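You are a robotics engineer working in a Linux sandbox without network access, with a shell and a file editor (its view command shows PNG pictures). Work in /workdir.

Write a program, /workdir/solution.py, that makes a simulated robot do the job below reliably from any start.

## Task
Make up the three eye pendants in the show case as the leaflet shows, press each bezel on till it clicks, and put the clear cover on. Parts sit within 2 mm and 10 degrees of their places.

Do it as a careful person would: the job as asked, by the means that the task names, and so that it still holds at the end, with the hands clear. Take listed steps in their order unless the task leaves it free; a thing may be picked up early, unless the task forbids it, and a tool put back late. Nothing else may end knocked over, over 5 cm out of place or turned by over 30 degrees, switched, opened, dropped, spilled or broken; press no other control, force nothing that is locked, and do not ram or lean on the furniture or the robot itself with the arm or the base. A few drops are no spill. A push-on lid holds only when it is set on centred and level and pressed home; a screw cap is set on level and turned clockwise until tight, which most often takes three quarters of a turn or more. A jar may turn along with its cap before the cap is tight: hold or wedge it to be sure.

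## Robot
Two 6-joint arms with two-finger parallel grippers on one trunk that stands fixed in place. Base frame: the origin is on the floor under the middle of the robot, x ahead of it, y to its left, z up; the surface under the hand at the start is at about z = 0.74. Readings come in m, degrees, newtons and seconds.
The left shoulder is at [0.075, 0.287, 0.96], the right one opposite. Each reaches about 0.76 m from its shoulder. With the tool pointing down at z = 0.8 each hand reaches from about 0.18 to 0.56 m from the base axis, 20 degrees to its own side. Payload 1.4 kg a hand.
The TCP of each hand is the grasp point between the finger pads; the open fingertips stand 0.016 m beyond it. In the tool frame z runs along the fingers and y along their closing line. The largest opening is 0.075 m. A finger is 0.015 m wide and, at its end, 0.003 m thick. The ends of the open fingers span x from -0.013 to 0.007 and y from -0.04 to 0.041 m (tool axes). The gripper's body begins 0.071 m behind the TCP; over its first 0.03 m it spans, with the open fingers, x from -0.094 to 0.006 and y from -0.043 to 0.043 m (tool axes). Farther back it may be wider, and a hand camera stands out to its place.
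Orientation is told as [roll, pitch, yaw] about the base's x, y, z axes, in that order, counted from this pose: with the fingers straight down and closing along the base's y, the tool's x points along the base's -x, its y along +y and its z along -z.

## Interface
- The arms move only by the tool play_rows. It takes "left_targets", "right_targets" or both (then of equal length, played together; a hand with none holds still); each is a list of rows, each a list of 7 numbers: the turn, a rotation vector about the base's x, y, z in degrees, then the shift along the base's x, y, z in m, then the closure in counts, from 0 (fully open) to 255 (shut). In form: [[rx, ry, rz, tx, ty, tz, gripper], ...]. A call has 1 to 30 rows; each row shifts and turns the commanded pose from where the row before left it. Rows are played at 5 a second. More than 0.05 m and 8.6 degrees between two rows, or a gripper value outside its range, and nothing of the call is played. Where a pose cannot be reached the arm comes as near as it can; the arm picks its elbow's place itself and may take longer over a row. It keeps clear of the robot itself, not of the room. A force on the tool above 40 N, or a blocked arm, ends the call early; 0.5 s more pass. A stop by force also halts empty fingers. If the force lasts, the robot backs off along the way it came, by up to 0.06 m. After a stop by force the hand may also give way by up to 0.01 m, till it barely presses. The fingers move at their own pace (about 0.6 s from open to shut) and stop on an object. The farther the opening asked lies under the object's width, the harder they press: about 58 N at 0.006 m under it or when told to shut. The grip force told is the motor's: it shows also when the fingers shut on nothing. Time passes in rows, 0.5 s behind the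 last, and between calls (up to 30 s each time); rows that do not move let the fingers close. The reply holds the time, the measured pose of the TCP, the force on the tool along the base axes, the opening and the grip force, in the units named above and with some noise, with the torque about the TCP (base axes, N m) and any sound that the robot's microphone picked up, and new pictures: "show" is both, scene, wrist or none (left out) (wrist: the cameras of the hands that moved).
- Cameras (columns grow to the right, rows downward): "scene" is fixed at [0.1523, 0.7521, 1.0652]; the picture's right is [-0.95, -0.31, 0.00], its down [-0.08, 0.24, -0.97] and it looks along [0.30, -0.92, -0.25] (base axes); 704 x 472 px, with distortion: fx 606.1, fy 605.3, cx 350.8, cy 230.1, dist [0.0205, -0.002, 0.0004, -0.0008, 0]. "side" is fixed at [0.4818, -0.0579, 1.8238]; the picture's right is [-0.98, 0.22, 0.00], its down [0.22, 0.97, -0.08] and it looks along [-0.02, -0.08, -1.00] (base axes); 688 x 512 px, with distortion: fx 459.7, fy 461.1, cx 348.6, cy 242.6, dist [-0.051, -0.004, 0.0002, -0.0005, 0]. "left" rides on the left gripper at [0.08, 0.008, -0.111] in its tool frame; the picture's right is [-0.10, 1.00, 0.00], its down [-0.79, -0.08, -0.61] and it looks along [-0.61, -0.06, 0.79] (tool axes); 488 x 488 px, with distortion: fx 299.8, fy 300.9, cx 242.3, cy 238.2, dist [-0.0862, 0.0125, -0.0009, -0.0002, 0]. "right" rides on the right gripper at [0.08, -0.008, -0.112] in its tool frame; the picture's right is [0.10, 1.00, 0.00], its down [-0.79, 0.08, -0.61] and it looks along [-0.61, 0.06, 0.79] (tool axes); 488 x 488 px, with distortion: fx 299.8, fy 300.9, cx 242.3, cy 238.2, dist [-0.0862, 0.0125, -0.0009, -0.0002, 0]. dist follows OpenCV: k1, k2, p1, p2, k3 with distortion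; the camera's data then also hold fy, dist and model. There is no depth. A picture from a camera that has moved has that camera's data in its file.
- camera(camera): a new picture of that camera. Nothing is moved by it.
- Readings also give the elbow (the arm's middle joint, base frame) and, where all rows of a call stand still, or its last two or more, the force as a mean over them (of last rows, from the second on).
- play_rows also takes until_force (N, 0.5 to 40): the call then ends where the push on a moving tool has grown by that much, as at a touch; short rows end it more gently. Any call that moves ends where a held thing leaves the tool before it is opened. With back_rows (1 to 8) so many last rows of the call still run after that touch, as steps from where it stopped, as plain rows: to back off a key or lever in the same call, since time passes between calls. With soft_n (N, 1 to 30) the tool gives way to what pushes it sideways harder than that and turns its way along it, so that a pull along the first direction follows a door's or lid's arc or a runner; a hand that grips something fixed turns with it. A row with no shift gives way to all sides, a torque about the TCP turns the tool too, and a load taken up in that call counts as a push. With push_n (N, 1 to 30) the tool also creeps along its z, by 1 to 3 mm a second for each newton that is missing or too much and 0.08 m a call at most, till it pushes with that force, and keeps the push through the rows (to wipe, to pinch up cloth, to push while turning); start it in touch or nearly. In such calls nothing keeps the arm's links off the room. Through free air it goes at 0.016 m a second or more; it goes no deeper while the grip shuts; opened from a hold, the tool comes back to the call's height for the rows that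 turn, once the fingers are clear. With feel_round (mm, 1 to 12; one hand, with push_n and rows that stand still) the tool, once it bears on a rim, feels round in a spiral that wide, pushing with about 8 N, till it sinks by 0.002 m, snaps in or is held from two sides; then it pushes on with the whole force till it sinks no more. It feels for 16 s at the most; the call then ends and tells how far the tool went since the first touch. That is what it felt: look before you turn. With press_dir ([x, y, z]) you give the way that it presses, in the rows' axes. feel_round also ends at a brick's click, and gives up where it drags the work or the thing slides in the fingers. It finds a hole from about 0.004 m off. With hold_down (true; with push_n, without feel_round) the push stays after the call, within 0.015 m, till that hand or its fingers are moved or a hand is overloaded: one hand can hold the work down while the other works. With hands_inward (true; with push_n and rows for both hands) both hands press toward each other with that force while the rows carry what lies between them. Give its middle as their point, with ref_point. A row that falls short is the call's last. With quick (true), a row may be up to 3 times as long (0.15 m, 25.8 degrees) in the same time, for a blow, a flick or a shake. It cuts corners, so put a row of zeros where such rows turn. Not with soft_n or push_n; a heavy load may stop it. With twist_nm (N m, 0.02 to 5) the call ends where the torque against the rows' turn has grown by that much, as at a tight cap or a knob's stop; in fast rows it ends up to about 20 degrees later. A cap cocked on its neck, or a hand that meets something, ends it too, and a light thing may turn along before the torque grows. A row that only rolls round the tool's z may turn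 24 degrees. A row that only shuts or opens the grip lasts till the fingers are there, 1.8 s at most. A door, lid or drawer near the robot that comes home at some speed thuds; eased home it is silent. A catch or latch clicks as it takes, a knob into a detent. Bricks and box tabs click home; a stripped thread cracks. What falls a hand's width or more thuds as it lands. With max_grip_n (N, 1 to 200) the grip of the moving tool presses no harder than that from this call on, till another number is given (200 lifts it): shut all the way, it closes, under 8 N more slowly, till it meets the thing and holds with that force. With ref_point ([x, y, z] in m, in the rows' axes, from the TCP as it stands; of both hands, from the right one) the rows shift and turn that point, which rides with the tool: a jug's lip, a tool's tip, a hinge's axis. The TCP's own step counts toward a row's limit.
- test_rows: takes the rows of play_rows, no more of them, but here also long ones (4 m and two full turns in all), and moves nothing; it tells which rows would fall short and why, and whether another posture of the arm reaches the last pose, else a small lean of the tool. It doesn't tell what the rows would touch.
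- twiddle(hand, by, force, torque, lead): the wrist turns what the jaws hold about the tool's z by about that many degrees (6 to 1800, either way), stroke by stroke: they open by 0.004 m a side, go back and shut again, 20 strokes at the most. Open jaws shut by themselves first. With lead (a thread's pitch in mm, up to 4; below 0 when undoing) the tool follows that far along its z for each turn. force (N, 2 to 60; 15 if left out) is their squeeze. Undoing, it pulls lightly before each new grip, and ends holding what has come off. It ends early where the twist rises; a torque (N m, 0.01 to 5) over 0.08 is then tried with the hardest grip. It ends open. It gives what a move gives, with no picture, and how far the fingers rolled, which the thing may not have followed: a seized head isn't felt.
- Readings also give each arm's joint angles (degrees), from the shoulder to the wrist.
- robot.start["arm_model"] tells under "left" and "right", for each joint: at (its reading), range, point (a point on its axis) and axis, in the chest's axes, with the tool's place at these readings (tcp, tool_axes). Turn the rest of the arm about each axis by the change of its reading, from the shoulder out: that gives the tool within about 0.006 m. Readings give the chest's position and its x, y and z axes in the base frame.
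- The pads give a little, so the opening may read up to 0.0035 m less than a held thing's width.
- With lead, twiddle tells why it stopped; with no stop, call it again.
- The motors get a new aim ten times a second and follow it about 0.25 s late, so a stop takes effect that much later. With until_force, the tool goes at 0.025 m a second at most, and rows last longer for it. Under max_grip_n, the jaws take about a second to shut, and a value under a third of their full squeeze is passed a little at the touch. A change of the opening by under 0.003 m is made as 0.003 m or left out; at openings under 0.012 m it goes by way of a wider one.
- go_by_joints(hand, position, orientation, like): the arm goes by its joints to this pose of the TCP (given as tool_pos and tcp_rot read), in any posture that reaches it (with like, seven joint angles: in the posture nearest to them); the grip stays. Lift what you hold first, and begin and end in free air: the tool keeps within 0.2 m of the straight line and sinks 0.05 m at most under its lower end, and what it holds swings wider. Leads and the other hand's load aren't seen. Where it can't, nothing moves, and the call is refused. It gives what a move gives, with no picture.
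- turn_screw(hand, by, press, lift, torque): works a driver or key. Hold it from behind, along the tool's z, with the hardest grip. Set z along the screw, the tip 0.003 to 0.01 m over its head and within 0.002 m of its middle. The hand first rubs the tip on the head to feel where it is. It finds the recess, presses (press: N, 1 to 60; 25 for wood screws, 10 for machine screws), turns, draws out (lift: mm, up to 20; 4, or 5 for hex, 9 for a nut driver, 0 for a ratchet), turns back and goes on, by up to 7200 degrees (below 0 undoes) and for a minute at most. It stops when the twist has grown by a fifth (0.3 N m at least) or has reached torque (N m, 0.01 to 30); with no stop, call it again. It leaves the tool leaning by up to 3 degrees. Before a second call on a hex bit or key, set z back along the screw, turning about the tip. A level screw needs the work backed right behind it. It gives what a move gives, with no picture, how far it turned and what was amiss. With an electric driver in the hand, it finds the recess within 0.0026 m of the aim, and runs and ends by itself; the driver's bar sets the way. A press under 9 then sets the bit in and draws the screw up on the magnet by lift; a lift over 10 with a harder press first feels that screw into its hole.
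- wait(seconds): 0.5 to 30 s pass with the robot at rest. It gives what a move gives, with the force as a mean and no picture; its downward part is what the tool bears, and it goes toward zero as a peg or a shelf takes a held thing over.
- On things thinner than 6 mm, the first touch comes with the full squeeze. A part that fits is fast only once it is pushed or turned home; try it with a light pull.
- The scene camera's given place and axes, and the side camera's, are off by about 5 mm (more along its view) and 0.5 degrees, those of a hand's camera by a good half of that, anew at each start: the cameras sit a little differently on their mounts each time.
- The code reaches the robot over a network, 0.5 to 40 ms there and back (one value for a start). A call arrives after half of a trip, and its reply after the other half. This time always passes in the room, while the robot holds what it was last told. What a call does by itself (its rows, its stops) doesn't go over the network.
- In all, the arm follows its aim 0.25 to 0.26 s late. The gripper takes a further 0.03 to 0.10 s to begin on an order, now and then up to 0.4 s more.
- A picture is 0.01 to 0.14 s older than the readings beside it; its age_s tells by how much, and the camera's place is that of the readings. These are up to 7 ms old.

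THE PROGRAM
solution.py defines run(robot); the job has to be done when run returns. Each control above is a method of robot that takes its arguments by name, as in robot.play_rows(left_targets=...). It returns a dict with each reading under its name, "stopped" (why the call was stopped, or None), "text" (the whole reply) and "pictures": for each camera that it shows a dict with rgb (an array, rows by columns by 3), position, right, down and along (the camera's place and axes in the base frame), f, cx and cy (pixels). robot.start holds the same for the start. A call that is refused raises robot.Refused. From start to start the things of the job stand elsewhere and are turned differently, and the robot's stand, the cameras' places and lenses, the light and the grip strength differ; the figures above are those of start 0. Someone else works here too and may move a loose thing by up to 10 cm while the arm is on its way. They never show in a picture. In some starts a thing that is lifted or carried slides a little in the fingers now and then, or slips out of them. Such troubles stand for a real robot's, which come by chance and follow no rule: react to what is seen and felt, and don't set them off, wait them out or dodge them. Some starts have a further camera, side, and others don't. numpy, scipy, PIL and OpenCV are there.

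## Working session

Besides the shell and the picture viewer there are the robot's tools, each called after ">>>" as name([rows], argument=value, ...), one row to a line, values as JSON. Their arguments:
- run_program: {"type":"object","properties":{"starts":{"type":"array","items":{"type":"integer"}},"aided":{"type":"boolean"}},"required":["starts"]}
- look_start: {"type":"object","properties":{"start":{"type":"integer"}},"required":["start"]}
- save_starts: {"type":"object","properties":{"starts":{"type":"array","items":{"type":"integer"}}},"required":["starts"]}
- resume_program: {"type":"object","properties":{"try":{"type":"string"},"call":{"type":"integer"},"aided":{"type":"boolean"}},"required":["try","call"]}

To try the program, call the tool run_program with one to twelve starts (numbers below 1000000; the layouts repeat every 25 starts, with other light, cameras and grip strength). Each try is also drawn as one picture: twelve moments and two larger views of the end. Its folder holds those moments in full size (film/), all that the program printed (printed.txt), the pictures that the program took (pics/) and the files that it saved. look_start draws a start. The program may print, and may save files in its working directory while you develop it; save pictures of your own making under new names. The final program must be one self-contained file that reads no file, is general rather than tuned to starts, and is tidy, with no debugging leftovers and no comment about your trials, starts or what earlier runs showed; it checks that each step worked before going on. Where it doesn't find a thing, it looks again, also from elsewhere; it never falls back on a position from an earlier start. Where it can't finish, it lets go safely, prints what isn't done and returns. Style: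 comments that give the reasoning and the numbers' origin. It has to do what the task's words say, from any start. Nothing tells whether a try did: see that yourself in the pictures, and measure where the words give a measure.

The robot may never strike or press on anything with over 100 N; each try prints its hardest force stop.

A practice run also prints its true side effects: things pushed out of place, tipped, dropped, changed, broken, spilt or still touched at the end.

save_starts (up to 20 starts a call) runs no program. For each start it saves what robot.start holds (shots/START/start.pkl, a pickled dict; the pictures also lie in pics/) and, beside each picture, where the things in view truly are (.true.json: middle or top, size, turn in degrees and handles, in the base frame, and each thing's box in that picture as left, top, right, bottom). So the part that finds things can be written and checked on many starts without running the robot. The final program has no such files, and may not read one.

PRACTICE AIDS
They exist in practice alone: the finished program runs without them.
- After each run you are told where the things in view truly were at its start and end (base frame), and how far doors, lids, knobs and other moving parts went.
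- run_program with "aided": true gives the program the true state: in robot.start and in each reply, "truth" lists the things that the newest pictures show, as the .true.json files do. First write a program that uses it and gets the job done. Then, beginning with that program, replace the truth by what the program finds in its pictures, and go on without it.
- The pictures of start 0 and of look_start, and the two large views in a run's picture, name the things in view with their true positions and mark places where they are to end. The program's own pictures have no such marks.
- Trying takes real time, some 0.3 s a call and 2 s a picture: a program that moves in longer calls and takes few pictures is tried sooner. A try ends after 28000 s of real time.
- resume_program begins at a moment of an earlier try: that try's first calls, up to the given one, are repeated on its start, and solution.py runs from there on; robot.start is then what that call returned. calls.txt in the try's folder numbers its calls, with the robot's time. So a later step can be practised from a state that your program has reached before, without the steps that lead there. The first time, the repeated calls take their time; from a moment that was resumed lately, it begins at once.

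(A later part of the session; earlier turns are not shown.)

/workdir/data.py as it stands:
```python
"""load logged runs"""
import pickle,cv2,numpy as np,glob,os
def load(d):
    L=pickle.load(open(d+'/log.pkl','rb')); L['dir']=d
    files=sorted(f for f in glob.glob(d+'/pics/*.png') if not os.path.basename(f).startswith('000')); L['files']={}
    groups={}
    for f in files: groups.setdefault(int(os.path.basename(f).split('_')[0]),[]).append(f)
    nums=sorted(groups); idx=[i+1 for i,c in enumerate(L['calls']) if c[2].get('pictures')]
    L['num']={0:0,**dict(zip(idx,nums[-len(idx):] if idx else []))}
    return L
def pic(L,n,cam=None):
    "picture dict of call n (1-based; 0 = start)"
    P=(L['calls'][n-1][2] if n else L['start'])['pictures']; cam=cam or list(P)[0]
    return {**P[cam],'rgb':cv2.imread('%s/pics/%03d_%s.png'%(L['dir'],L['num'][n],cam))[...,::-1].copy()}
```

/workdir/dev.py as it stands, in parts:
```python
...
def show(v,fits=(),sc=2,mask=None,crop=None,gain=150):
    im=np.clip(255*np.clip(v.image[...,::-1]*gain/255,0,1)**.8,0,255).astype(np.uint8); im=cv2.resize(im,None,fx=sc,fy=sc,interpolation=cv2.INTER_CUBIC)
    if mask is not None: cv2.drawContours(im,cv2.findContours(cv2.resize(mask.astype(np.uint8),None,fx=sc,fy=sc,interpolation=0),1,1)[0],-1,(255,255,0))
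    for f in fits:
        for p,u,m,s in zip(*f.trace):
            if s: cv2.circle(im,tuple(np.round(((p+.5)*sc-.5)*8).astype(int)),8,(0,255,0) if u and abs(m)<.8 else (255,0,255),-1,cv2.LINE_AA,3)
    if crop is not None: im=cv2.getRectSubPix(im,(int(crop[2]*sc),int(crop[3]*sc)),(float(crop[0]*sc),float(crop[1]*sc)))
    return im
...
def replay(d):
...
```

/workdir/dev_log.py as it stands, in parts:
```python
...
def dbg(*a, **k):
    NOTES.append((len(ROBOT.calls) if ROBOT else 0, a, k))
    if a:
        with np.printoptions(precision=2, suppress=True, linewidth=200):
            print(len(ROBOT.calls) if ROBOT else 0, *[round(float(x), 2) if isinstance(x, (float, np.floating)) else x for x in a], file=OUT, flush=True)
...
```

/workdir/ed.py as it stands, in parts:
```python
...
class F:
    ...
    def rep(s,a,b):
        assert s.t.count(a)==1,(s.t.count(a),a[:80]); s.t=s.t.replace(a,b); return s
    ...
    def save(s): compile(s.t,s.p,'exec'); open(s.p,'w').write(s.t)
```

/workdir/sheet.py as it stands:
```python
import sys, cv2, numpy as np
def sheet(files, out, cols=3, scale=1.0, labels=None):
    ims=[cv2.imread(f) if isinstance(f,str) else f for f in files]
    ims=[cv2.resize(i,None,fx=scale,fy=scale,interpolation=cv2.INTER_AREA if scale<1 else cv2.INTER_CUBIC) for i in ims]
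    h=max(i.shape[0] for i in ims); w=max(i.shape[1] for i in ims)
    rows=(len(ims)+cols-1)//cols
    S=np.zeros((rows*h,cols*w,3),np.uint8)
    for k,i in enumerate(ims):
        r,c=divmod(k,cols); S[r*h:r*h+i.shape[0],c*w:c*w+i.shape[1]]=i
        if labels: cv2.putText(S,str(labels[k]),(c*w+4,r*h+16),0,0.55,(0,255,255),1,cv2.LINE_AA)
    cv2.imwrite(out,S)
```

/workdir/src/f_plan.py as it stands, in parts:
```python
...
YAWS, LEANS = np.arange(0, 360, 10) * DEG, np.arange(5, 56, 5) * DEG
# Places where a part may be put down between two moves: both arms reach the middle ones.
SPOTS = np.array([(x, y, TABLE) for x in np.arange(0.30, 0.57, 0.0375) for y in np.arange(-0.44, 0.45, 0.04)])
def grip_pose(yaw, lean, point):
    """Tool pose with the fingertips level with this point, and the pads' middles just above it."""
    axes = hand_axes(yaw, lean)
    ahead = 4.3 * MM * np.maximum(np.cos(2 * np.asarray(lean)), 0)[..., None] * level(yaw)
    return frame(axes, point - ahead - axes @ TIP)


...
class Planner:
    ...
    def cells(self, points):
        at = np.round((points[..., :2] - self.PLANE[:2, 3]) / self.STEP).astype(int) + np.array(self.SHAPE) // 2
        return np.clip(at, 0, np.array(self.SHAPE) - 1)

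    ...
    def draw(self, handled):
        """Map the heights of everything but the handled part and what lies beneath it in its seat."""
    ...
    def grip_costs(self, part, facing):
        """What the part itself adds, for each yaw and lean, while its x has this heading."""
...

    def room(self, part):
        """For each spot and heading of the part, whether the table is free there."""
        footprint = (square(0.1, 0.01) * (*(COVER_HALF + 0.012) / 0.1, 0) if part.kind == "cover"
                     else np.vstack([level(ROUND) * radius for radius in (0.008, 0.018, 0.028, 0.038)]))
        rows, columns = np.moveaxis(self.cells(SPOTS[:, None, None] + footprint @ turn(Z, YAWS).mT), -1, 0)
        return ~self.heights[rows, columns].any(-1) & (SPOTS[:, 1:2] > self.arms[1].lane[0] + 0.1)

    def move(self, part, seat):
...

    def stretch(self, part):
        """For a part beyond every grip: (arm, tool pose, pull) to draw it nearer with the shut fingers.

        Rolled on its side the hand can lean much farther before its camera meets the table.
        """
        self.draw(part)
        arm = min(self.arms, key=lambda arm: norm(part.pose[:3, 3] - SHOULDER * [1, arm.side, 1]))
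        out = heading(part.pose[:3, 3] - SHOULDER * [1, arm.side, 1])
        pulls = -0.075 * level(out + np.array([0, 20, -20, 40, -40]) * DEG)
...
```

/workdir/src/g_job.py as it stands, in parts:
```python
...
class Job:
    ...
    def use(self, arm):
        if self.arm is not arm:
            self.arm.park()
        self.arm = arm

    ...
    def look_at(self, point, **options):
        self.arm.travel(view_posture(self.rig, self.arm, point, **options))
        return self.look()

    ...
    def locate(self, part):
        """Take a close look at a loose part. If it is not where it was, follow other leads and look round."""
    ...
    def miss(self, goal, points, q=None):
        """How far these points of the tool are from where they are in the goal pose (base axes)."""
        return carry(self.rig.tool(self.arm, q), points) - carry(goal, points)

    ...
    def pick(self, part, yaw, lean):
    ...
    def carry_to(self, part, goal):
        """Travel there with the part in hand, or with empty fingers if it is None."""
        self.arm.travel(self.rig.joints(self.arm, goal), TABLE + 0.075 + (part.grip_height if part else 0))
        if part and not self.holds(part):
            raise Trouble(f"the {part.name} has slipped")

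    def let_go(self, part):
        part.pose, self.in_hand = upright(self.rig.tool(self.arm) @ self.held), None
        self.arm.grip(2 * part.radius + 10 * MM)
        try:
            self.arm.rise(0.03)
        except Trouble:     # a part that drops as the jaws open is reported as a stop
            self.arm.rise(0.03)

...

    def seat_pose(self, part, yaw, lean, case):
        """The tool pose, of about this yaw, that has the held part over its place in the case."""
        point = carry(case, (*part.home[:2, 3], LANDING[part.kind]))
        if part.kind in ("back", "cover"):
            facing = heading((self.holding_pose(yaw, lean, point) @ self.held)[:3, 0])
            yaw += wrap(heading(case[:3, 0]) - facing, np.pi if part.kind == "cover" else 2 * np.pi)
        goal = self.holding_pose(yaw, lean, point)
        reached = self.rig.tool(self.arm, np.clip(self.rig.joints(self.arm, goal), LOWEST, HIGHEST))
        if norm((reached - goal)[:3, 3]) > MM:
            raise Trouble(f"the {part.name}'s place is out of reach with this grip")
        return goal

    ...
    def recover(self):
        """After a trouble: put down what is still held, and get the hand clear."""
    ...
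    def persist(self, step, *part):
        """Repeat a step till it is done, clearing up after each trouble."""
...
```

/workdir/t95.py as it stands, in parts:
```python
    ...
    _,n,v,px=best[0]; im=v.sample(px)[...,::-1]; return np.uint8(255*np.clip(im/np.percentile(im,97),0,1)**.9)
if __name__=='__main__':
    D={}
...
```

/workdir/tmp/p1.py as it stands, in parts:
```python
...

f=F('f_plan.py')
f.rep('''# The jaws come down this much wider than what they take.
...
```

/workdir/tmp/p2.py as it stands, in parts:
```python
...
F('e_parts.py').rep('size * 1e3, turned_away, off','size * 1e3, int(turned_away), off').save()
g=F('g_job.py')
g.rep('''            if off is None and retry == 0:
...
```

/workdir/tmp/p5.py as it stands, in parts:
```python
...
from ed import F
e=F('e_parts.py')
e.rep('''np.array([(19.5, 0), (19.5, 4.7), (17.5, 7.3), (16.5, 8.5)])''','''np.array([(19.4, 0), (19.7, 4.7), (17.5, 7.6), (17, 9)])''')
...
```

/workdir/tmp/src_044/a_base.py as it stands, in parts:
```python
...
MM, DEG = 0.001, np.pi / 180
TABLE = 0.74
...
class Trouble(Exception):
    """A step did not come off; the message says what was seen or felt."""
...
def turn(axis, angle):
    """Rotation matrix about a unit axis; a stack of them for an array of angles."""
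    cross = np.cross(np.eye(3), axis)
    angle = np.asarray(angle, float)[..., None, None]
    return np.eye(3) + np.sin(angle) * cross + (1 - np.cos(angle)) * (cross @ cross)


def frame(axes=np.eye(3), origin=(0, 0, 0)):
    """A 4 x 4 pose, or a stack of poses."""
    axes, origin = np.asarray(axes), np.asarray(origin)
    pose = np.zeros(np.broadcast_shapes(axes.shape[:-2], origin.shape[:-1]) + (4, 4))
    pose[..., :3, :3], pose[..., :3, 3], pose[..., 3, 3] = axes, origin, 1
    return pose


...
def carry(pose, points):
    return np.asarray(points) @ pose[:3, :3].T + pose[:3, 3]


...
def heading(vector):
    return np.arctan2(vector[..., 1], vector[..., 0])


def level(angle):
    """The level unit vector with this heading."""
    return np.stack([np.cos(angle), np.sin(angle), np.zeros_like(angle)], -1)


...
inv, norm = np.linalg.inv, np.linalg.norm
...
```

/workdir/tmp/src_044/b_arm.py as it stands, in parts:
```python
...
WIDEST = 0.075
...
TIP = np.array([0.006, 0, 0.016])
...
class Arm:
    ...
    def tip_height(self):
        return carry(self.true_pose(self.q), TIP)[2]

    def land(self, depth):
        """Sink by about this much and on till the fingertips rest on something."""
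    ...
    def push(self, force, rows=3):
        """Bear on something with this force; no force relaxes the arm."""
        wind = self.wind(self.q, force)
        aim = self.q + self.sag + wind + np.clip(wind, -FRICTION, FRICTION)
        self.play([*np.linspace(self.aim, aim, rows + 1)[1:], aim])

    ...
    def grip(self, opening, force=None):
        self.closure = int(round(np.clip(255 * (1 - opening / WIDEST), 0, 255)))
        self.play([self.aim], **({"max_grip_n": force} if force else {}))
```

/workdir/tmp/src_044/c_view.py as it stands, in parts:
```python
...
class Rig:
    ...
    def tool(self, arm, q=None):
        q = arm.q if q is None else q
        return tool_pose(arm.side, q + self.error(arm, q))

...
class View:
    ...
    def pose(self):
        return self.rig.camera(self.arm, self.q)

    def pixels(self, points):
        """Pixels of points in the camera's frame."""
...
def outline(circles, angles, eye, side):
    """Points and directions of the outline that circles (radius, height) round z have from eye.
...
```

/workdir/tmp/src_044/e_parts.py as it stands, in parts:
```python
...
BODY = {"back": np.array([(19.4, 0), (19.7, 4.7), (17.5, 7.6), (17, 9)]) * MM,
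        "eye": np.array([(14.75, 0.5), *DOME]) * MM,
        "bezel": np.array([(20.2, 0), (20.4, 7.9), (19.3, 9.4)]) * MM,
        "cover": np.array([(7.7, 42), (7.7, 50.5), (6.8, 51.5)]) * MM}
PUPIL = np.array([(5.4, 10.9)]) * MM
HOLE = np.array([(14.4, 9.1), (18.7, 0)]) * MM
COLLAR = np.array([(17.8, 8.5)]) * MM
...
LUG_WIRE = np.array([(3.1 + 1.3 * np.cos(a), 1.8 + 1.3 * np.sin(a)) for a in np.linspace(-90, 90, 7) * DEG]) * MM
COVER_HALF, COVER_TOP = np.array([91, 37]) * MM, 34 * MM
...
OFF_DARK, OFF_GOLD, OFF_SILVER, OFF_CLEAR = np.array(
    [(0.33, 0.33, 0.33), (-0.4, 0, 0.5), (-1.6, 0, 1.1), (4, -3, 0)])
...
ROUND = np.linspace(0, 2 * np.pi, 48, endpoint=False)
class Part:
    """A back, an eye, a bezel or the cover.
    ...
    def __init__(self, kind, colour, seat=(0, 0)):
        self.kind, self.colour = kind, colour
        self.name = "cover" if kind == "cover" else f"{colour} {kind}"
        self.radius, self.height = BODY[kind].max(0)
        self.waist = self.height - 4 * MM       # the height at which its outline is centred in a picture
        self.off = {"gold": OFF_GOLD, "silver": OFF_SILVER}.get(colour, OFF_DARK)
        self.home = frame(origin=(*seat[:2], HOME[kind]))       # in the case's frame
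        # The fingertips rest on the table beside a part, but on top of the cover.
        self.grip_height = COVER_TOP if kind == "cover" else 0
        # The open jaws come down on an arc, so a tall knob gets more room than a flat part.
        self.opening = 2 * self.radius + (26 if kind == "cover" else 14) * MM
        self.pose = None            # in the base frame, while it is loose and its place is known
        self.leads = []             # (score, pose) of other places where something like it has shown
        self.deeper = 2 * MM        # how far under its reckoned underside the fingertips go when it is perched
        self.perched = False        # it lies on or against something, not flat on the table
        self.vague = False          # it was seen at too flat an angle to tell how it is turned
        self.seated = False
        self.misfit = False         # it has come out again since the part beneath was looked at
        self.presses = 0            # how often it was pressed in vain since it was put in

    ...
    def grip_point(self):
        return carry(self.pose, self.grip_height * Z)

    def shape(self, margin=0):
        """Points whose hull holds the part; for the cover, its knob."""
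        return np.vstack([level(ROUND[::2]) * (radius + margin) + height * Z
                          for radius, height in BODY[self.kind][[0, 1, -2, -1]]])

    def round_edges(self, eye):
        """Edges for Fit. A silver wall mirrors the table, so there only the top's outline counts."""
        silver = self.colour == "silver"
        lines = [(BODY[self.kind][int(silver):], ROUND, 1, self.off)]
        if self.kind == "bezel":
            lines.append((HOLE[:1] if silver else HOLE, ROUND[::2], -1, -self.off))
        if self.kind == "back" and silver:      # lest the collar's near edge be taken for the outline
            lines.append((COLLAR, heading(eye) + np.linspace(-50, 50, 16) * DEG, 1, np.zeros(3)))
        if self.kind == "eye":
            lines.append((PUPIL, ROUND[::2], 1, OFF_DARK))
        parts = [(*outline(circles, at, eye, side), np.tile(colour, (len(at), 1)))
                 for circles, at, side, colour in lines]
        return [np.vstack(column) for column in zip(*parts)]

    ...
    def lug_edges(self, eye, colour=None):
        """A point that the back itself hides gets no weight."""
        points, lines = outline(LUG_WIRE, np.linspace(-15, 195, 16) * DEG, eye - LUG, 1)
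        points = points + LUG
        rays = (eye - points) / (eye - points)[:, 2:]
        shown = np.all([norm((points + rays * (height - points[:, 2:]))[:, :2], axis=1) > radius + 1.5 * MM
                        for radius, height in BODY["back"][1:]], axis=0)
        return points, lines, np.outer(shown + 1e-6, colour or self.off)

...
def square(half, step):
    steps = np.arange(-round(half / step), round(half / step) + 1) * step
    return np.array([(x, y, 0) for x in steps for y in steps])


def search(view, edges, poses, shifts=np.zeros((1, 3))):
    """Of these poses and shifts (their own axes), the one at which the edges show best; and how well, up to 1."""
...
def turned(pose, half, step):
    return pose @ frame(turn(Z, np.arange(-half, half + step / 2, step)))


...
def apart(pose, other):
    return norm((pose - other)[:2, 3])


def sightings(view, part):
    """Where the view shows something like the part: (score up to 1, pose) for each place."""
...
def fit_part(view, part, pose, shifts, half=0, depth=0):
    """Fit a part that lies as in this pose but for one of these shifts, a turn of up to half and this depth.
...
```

View /workdir/tmp/s.png

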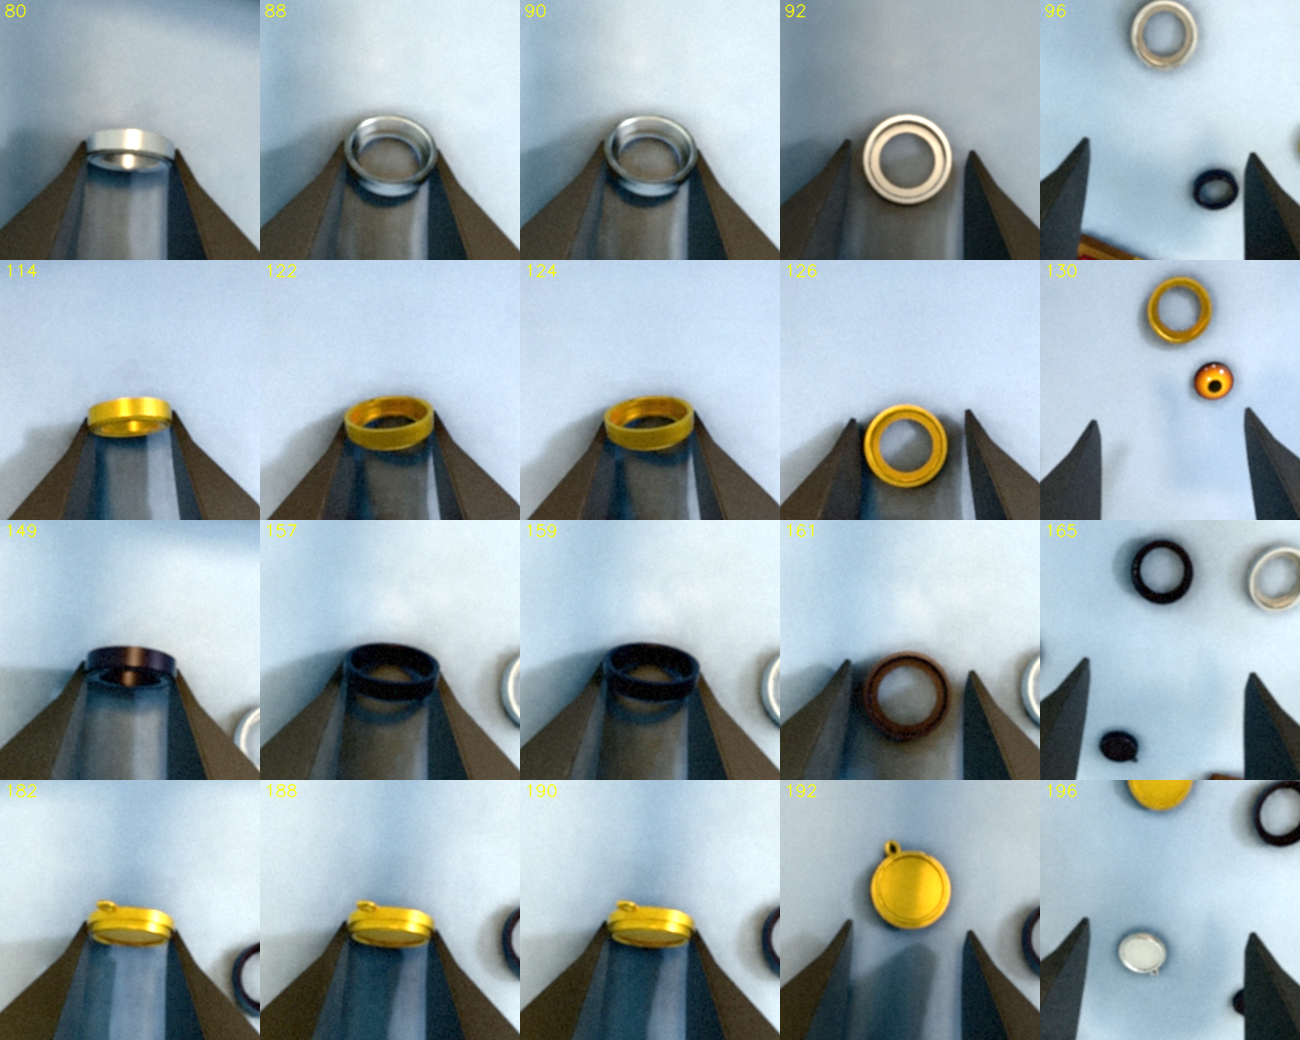

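```bash
cd /workdir && python - <<'E'
from ed import F
F('f_plan.py').rep('''# Places where a part may be put down''','''# Leaning this far back, the fingers' roots are level with their tips.
BACKWARD = -35 * DEG
# Places where a part may be put down''').rep('''    def room(self, part):
        """For each spot and heading of the part, whether the table is free there."""
        footprint = (square(0.1, 0.01) * (*(COVER_HALF + 0.012) / 0.1, 0) if part.kind == "cover"
                     else np.vstack([level(ROUND) * radius for radius in (0.008, 0.018, 0.028, 0.038)]))
        rows, columns = np.moveaxis(self.cells(SPOTS[:, None, None] + footprint @ turn(Z, YAWS).mT), -1, 0)
        return ~self.heights[rows, columns].any(-1) & (SPOTS[:, 1:2] > self.arms[1].lane[0] + 0.1)
''','''    def taken(self, footprint):
        """For each spot and heading, how many points of this footprint are not over bare table."""
        rows, columns = np.moveaxis(self.cells(SPOTS[:, None, None] + footprint @ turn(Z, YAWS).mT), -1, 0)
        return np.where(SPOTS[:, 1:2] > self.arms[1].lane[0] + 0.1, (self.heights[rows, columns] > 0).sum(-1), np.inf)

    def room(self, part):
        """For each spot and heading of the part, whether the table is free there."""
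        return self.taken(square(0.1, 0.01) * (*(COVER_HALF + 0.012) / 0.1, 0) if part.kind == "cover"
                          else np.vstack([level(ROUND) * radius for radius in (0.008, 0.018, 0.028, 0.038)])) == 0
''').rep('''    def stretch(self, part):''','''    def runway(self, arm, part):
        """The best (yaw, spot) to roll a held part over its edge. The hand hangs low over the table beyond it."""
        self.draw(part)
        costs = (self.costs(arm, SPOTS + part.radius * Z, part.opening, [BACKWARD])[..., 0]
                 + self.taken(square(0.1, 0.01) * (1, 0.55, 0) + 0.07 * X))
        if not np.isfinite(costs.min()):
            raise Trouble(f"there is no room to turn the {part.name} over")
        spot, yaw = np.unravel_index(costs.argmin(), costs.shape)
        dbg("   runway", costs.min(), SPOTS[spot], YAWS[yaw] / DEG)  #DBG
        return YAWS[yaw], SPOTS[spot]

    def stretch(self, part):''').save()
F('g_job.py').rep('''    def seat_pose(self''','''    def turn_over(self, part):
        """Stand the held part on its edge, and roll it on over that edge between loosened jaws."""
        arm = self.arm
        yaw, spot = self.planner.runway(arm, part)
        self.trying = arm, spot, yaw, BACKWARD
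        self.carry_to(part, grip_pose(yaw, BACKWARD, spot + (part.radius + 0.02) * Z))
        arm.land(0.02)
        arm.grip(0, 2)
        start = self.rig.tool(arm)
        dbg("   on edge", (arm.tip_height() - TABLE) * 1e3, arm.opening * 1e3)  #DBG
        # 5 N keep the edge from sliding. Half a radius takes the part past where it would fall back.
        for force in range(2, 8):
            arm.push(force * level(yaw) - 5 * Z, rows=2)
            dbg("   rolls", force, turn(Z, -yaw) @ self.miss(start, TIP) * 1e3, arm.opening * 1e3)  #DBG
            if self.miss(start, TIP) @ level(yaw) > 0.8 * part.radius:
                break
        arm.push(0 * Z)
        self.let_go(part)
        part.pose, part.perched = frame(origin=spot + part.radius * level(yaw)), False

    def seat_pose(self''').save()
E
cat > e20.py <<'E'
def views_of(job, part, state):
    job.arm.grip(WIDEST)
    for swing, lean in ((0, 0), (40, 25), (-40, 25)):
        job.look_at(part.pose[:3, 3], swing=swing * DEG, lean=lean * DEG); dbg(stage='side', part=part.name, state=state, pose=part.pose)
def flip(job, part):
    pl = job.planner; pl.draw(part)
    own = pl.grip_costs(part, heading(part.pose[:3, 0])) + np.maximum(0, 45 - LEANS / DEG) ** 2 / 10
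    picks = np.array([pl.costs(a, (*part.grip_point[:2], TABLE), part.opening)[0] + own for a in job.arms])
    a, y, l = np.unravel_index(picks.argmin(), picks.shape); arm, yaw, lean = job.arms[a], YAWS[y], LEANS[l]
    job.use(arm); dbg('flip', part.name, arm.name, yaw / DEG, lean / DEG, picks.min())
    job.pick(part, yaw, lean); job.turn_over(part)
def run(robot):
    job = Job(robot); job.persist(job.survey)
    for k in (0, 3, 6, 1, 4, 7, 2, 5, 8):
        part = job.parts[k]
        try:
            job.locate(part)
            if part.perched: continue
            views_of(job, part, 'up'); flip(job, part); views_of(job, part, 'down')
        except Trouble as t:
            dbg('TROUBLE', str(t)); job.recover()
E
python build.py e20.py
```

```text
(no output)
```

>>> run_program(starts=[251,256], aided=true)

```text
start 251: the program ran to its end; ended at 631 s after 409 calls; force stops 0; side effects: none; picture: runs/048_start251/film.png
truly, at the start (base frame, m): show case middle [0.563, -0.002, 0.755], turned -88.0 degrees; locket back middle [0.363, -0.213, 0.744], turned 84.0 degrees; locket eye middle [0.588, 0.269, 0.746], turned -84.0 degrees; locket back middle [0.599, -0.244, 0.744], turned 87.0 degrees; locket eye middle [0.452, 0.138, 0.746], turned -128.0 degrees; locket back middle [0.461, 0.021, 0.744], turned -108.0 degrees; locket eye middle [0.37, 0.068, 0.746], turned 81.0 degrees; case cover middle [0.643, 0.373, 0.766], turned -20.0 degrees; snap bezel middle [0.511, -0.159, 0.745], turned 132.0 degrees; snap bezel middle [0.481, -0.241, 0.745], turned 22.0 degrees; snap bezel middle [0.385, -0.086, 0.745], turned 148.0 degrees; drying board middle [0.46, 0.285, 0.747], turned -90.0 degrees
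truly, at the end (base frame, m):

start 256: the program ran to its end; ended at 581 s after 381 calls; force stops 0; side effects: none; picture: runs/048_start256/film.png
truly, at the start (base frame, m): show case middle [0.546, -0.124, 0.755], turned 34.0 degrees; locket back middle [0.593, -0.257, 0.744], turned 93.0 degrees; locket eye middle [0.4, 0.105, 0.746], turned 176.0 degrees; locket back middle [0.337, -0.43, 0.744], turned -168.0 degrees; locket eye middle [0.394, 0.212, 0.746], turned -58.0 degrees; locket back middle [0.378, -0.035, 0.744], turned -149.0 degrees; locket eye middle [0.414, 0.268, 0.746], turned 0.0 degrees; case cover middle [0.579, 0.082, 0.766], turned 123.0 degrees; snap bezel middle [0.422, -0.361, 0.745], turned 150.0 degrees; snap bezel middle [0.381, -0.134, 0.745], turned 126.0 degrees; snap bezel middle [0.572, -0.368, 0.745], turned 99.0 degrees; drying board middle [0.46, 0.185, 0.747], turned -90.0 degrees; clay horn middle [0.45, 0.43, 0.76], turned -90.0 degrees; clay horn middle [0.508, 0.43, 0.76], turned -90.0 degrees
truly, at the end (base frame, m):
```

```bash
cd /workdir && cat > t97.py <<'E'
"side views: t97.py state dirs"
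from dev import *
ims=[];lab=[]
for d in sys.argv[2:]:
    L,rig,views=replay('runs/'+d); W={n:k for n,a,k in L['notes'] if k.get('stage')=='side' and k['state'] in sys.argv[1]}
    for v in views:
        if v.n in W:
            c=v.pixels(carry(inv(v.pose),W[v.n]['pose'][:3,3])); ims.append(show(v,sc=1.5,crop=(*c,116,116))); lab.append('%d %s'%(v.n,W[v.n]['part']))
sheet(ims,'tmp/s.png',9,1,lab)
E
python t97.py down 048_start251 048_start256; grep -h -E "flip|runway|edge|rolls|TROUBLE" runs/048_start251/out.txt | cut -c1-120 | head -50; grep -h TROUBLE runs/048_start256/out.txt
```

```text
65 flip gold back right 340.0 45.0 3.53
80    runway 1.37 [ 0.3  -0.32  0.74] 350.0
85    on edge 15.06 38.1
86    rolls 2 [ 3.94 -0.7  -0.6 ] 38.2
87    rolls 3 [11.43 -0.53 -3.49] 38.4
88    rolls 4 [21.05 -0.29 -9.16] 38.2
109 flip green eye left 40.0 45.0 6.9
119    runway 1.49 [0.34 0.36 0.74] 40.0
123    on edge 11.77 29.3
124    rolls 2 [ 4.39  1.02 -1.75] 29.4
125    rolls 3 [ 7.93  1.27 -2.14] 29.4
126    rolls 4 [15.98  1.49 -5.83] 29.5
147 flip gold bezel right 20.0 45.0 2.27
157    runway 1.41 [ 0.3  -0.24  0.74] 30.0
162    on edge 14.65 40.5
163    rolls 2 [ 5.87  0.48 -1.46] 40.5
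164    rolls 3 [17.43  1.25 -7.9 ] 40.5
184 flip silver back right 0.0 40.0 4.29
194    runway 2.18 [ 0.3  -0.12  0.74] 100.0
198    on edge 15.9 38.1
199    rolls 2 [ 5.2   1.4  -1.29] 38.1
200    rolls 3 [14.19  2.19 -4.09] 38.2
201    rolls 4 [22.01  2.01 -6.8 ] 36.8
223 flip blue eye right 50.0 45.0 5.26
233    runway 2.02 [ 0.3  -0.04  0.74] 100.0
238    on edge 11.6 29.3
239    rolls 2 [ 2.39  1.78 -0.02] 29.3
240    rolls 3 [ 7.37  3.52 -1.67] 29.4
241    rolls 4 [15.45  3.92 -3.42] 29.5
261 flip silver bezel right 10.0 45.0 2.26
271    runway 2.02 [ 0.41 -0.32  0.74] 50.0
276    on edge 14.54 39.9
277    rolls 2 [ 1.45  1.07 -1.03] 39.9
278    rolls 3 [ 3.87  1.23 -1.86] 39.9
279    rolls 4 [17.51  1.52 -8.53] 39.9
300 flip black back left 320.0 45.0 2.26
315    runway 1.37 [0.3  0.44 0.74] 40.0
319    on edge 24.56 38.4
320    rolls 2 [ 4.9   0.   -1.31] 38.4
321    rolls 3 [ 20.7   -1.45 -13.19] 38.4
341 flip orange eye left 320.0 45.0 5.25
351    runway 1.36 [0.3  0.16 0.74] 330.0
355    on edge 11.62 29.5
356    rolls 2 [ 0.55 -0.37 -0.42] 29.5
357    rolls 3 [ 1.98 -0.52 -0.55] 29.5
358    rolls 4 [ 4.19 -0.47 -0.8 ] 29.5
359    rolls 5 [13.73 -0.14 -5.82] 29.5
381 flip black bezel left 310.0 45.0 2.25
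391    runway 1.7 [0.34 0.24 0.74] 310.0
396    on edge 16.84 40.2
234 TROUBLE the blue eye is not where it was
251 TROUBLE the silver bezel is not where it was
```

View /workdir/tmp/s.png

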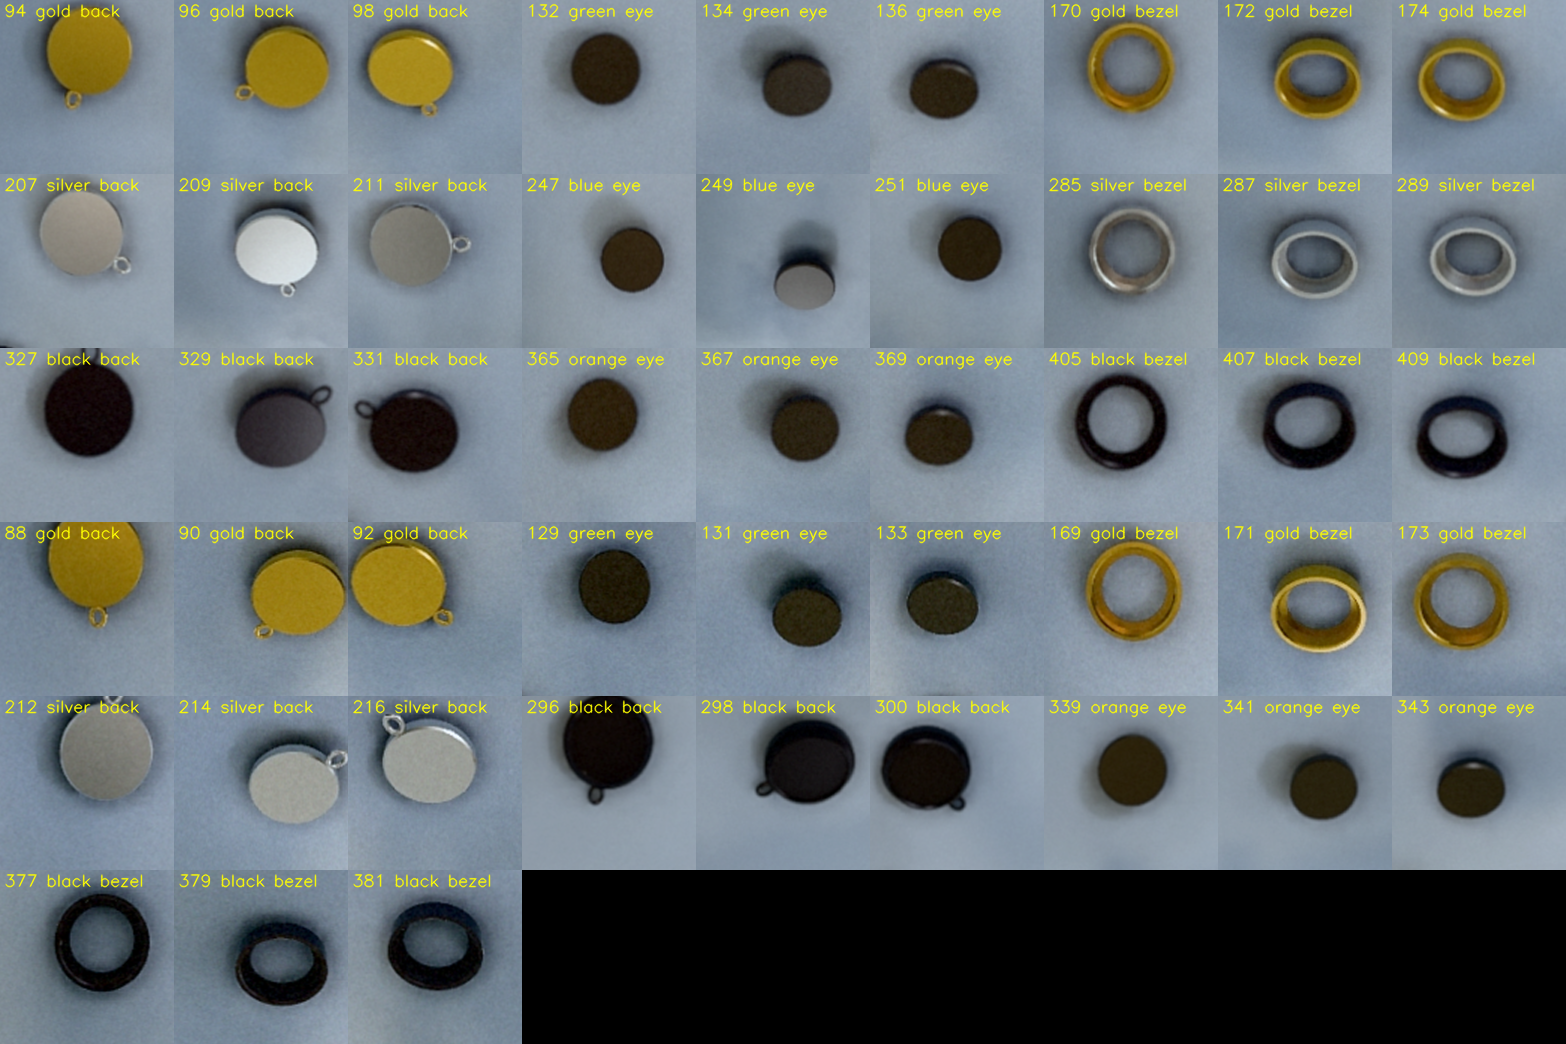

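```bash
cd /workdir && grep -h -A9 "flip black back" runs/048_start256/out.txt | cut -c1-120 | tail -3;  awk '$1>275 && $1<300' runs/048_start256/out.txt | grep -E "runway|edge|rolls|hand|grip"; python - <<'E'
from ed import F
F('e_parts.py').rep('''        self.vague = False ''','''        self.tumbled = False        # it may have fallen, and has not been looked at from the side since
        self.overturned = False     # it lies upside down; its frame is then on the table all the same
        self.vague = False ''').rep('''    def shape(self, margin=0):''','''    def lying(self, circles):
        """A profile as the part lies now."""
        return circles * (1, -1) + (0, self.height) if self.overturned else circles

    def shape(self, margin=0):''').rep('''        lines = [(BODY[self.kind][int(silver):], ROUND, 1, self.off)]
        if self.kind == "bezel":
            lines.append((HOLE[:1] if silver else HOLE, ROUND[::2], -1, -self.off))
        if self.kind == "back" and silver:      # lest the collar's near edge be taken for the outline
            lines.append((COLLAR, heading(eye) + np.linspace(-50, 50, 16) * DEG, 1, np.zeros(3)))
        if self.kind == "eye":
            lines.append((PUPIL, ROUND[::2], 1, OFF_DARK))
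''','''        body, hole = self.lying(BODY[self.kind]), self.lying(HOLE)
        lines = [(body[body[:, 1] > 4.5 * MM] if silver else body, ROUND, 1, self.off)]
        if self.kind == "bezel":
            lines.append((hole[:1] if silver and not self.overturned else hole, ROUND[::2], -1, -self.off))
        if self.kind == "back" and silver and not self.overturned:      # lest the collar's edge pass for the outline
            lines.append((COLLAR, heading(eye) + np.linspace(-50, 50, 16) * DEG, 1, np.zeros(3)))
        if self.kind == "eye" and not self.overturned:
            lines.append((PUPIL, ROUND[::2], 1, OFF_DARK))
''').rep('''        points, lines = outline(LUG_WIRE, np''','''        points, lines = outline(self.lying(LUG_WIRE), np''').rep('''        shown = np.all([norm((points + rays * (height - points[:, 2:]))[:, :2], axis=1) > radius + 1.5 * MM
                        for radius, height in BODY["back"][1:]], axis=0)
''','''        shown = np.all([norm((points + rays * (height - points[:, 2:]))[:, :2], axis=1) > radius + 1.5 * MM
                        for radius, height in self.lying(BODY["back"]) if height > MM], axis=0)
''').save()
E
cat > t98.py <<'E'
"which side up: scores of both models in the two oblique views"
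from dev import *
import multiprocessing
def one(d):
    L,rig,views=replay('runs/'+d); W={n:k for n,a,k in L['notes'] if k.get('stage')=='side'}; out=[]; i=0
    for v in views:
        if v.n not in W: continue
        k=W[v.n]; col,kind=k['part'].split(); p=Part(kind,col)
        if i%3==0:
            q=Part('back','black') if kind=='eye' and k['state']=='down' else p
            S=[s for s in sightings(v,q) if apart(s[1],k['pose'])<.03]; pose=S[0][1] if S else k['pose']; row=[d[-3:],v.n,k['part'],k['state'],round(S[0][0],2) if S else 0]
        r=[]
        for p.overturned in(False,True):
            f=fit_part(v,p,pose,square(8*MM,MM),np.pi if kind=='back' else 0,8*MM); r.append((f.share,f.lug))
        row.append(np.array(r).T[:1+(kind=='back')].ravel()); i+=1
        if i%3==0: out.append(row)
    return out
if __name__=='__main__':
    for r in sorted(sum(multiprocessing.Pool(2).map(one,sys.argv[1:]),[]),key=lambda r:(r[2].split()[::-1],r[3])): print(*r)
E
python t98.py 048_start251 048_start256
```

```text
276    track 0.98 -0.0 [ 2.59 -2.87 -0.58]
276    straddle [-1.66  1.12  0.  ] 0.63 2.36 [-2.5  1.5  5.2]
277    gripped 37.8 21.1
277    gripped 37.8 21.1
279    in hand 0.69 0.0 [-0.57  0.14 -0.   -0.78 -0.23  0.08] 37.8
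279    runway 1.36 [0.3  0.36 0.74] 10.0
286    on edge 15.57 38.2
287    rolls 2 [ 2.37 -0.1  -0.26] 38.2
288    rolls 3 [ 6.79 -0.3  -2.65] 38.2
289    rolls 4 [12.48 -0.02 -5.34] 38.2
290    rolls 5 [ 25.56   0.54 -11.76] 38.2
251 327 black back down 0.96 [0.96 0.96 0.98 0.97] [0.9  0.96 0.96 0.97] [0.96 0.94 0.98 0.97]
256 296 black back down 1.0 [0.98 1.   1.   0.99] [1.   1.   0.99 0.96] [0.98 0.98 0.93 0.96]
251 295 black back up 0.98 [0.98 0.98 1.   0.99] [0.98 0.94 1.   0.99] [0.94 0.94 0.75 0.51]
256 259 black back up 0.94 [0.94 0.94 0.99 0.96] [0.98 1.   1.   0.97] [0.94 0.85 0.86 0.93]
251 94 gold back down 0.98 [0.98 0.98 0.78 0.91] [0.9  0.9  0.67 0.86] [0.92 0.92 0.3  0.9 ]
256 88 gold back down 0.96 [0.98 0.96 0.82 0.93] [0.79 0.83 0.24 0.9 ] [0.9  0.88 0.5  0.92]
251 61 gold back up 0.94 [0.96 0.96 0.92 0.88] [0.96 0.96 0.9  0.84] [0.96 0.92 0.9  0.38]
256 61 gold back up 0.94 [0.94 0.96 0.94 0.72] [0.96 0.9  0.92 0.65] [0.94 0.88 0.93 0.67]
251 207 silver back down 0.69 [0.77 0.92 0.32 0.45] [0.75 0.94 0.16 0.56] [0.61 0.81 0.89 0.93]
256 212 silver back down 0.75 [0.8  0.92 0.94 0.9 ] [0.8  0.94 0.87 0.83] [0.69 0.9  0.74 0.69]
251 180 silver back up 0.95 [0.97 0.98 0.89 0.87] [0.97 0.83 0.83 0.79] [0.97 0.98 0.93 0.91]
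256 179 silver back up 0.86 [0.86 0.9  0.83 0.56] [0.86 0.83 0.96 0.89] [0.92 0.94 0.59 0.28]
251 405 black bezel down 0.68 [0.71 0.96] [0.69 0.96] [0.69 0.93]
256 377 black bezel down 0.71 [0.72 0.92] [0.68 0.89] [0.76 0.9 ]
251 376 black bezel up 0.92 [0.93 0.61] [0.81 0.75] [0.89 0.75]
256 350 black bezel up 0.89 [0.89 0.81] [0.82 0.69] [0.88 0.69]
251 170 gold bezel down 0.75 [0.74 1.  ] [0.68 0.89] [0.65 0.88]
256 169 gold bezel down 0.76 [0.72 0.96] [0.6  0.86] [0.62 0.89]
251 143 gold bezel up 0.89 [0.94 0.6 ] [0.9  0.68] [0.92 0.6 ]
256 139 gold bezel up 0.93 [0.94 0.67] [0.89 0.61] [0.86 0.64]
251 285 silver bezel down 0.67 [0.54 0.81] [0.68 0.83] [0.69 0.83]
251 257 silver bezel up 0.89 [0.9  0.47] [0.97 0.67] [1.   0.74]
256 243 silver bezel up 0.93 [0.94 0.53] [0.94 0.76] [0.97 0.68]
251 247 blue eye down 0.2 [0.67 1.  ] [0.19 0.83] [0.67 1.  ]
251 218 blue eye up 1.0 [1. 1.] [0.96 0.98] [0.97 0.96]
256 223 blue eye up 1.0 [1. 1.] [1.   0.94] [1.   0.92]
251 132 green eye down 0.18 [0.67 1.  ] [0.64 0.9 ] [0.64 0.92]
256 129 green eye down 0.33 [0.71 1.  ] [0.5  0.67] [0.54 0.85]
251 105 green eye up 1.0 [1. 1.] [0.97 0.94] [1.   0.96]
256 99 green eye up 0.97 [0.97 1.  ] [1. 1.] [1.   0.96]
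251 365 orange eye down 0.25 [0.67 1.  ] [0.64 0.79] [0.67 0.9 ]
256 339 orange eye down 0.21 [0.67 1.  ] [0.64 0.88] [0.67 0.9 ]
251 337 orange eye up 0.97 [0.97 1.  ] [1. 1.] [0.97 1.  ]
256 306 orange eye up 1.0 [1. 1.] [1.   0.96] [0.99 0.9 ]
```

```bash
cd /workdir && cat > t99.py <<'E'
"lug height scan"
from dev import *
ims=[];lab=[]
for d in sys.argv[1:]:
    L,rig,views=replay('runs/'+d); W={n:k for n,a,k in L['notes'] if k.get('stage')=='side' and 'back' in k['part']}; i=0
    for v in views:
        if v.n not in W: continue
        k=W[v.n]; col,kind=k['part'].split(); p=Part(kind,col)
        if i%3==0: S=[s for s in sightings(v,p) if apart(s[1],k['pose'])<.03]; pose=S[0][1] if S else k['pose']; C={0:[],1:[]}
        else:
            for p.overturned in(False,True):
                f=fit_part(v,p,pose,square(8*MM,MM),0,8*MM); P=frame(origin=f.pose[:3,3])
                C[p.overturned].append([search(v,p.lug_edges,[Q])[1] for Q in turned(P,np.pi,2*DEG)])
            if col=='black': ims.append(show(v,sc=2.5,crop=(*v.pixels(P[:3,3]@inv(v.pose)[:3,:3].T+inv(v.pose)[:3,3]),76,76),gain=330)); lab.append('%d %s'%(v.n,k['state']))
        i+=1
        if i%3==0: print(d[-3:],v.n,k['part'],k['state'],*[(np.max(C[o],1),np.argmax(C[o],1)*2,np.sum(C[o],0).max().round(2)) for o in(0,1)])
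sheet(ims,'tmp/s.png',8,1,lab)
E
python t99.py 048_start251 048_start256 | sed 's/array//g;s/np.float64//g'
```

```text
251 65 gold back up (([0.9, 0.9]), ([264, 262]), (1.75)) (([0.83, 0.35]), ([268, 262]), (0.8))
251 98 gold back down (([0.65, 0.3 ]), ([72, 56]), (0.69)) (([0.84, 0.88]), ([70, 70]), (1.72))
251 184 silver back up (([0.81, 0.93]), ([266, 266]), (1.74)) (([0.77, 0.9 ]), ([270, 264]), (1.38))
251 211 silver back down (([0.15, 0.89]), ([198, 184]), (0.93)) (([0.47, 0.92]), ([188, 188]), (1.39))
251 299 black back up (([0.99, 0.74]), ([72, 72]), (1.74)) (([0.99, 0.56]), ([66, 70]), (1.41))
251 331 black back down (([0.94, 0.98]), ([290, 298]), (1.06)) (([0.97, 0.97]), ([294, 296]), (1.83))
256 65 gold back up (([0.91, 0.93]), ([274, 274]), (1.84)) (([0.61, 0.64]), ([278, 272]), (0.63))
256 92 gold back down (([0.24, 0.5 ]), ([124, 108]), (0.48)) (([0.87, 0.91]), ([112, 110]), (1.77))
256 183 silver back up (([0.94, 0.54]), ([14, 14]), (1.48)) (([0.9 , 0.34]), ([12, 14]), (1.21))
256 216 silver back down (([0.8 , 0.71]), ([266, 274]), (0.62)) (([0.85, 0.71]), ([268, 272]), (1.12))
256 263 black back up (([0.99, 0.86]), ([34, 34]), (1.85)) (([0.97, 0.92]), ([30, 34]), (1.65))
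256 300 black back down (([0.99, 0.93]), ([86, 86]), (1.92)) (([0.96, 0.95]), ([82, 88]), (1.51))
```

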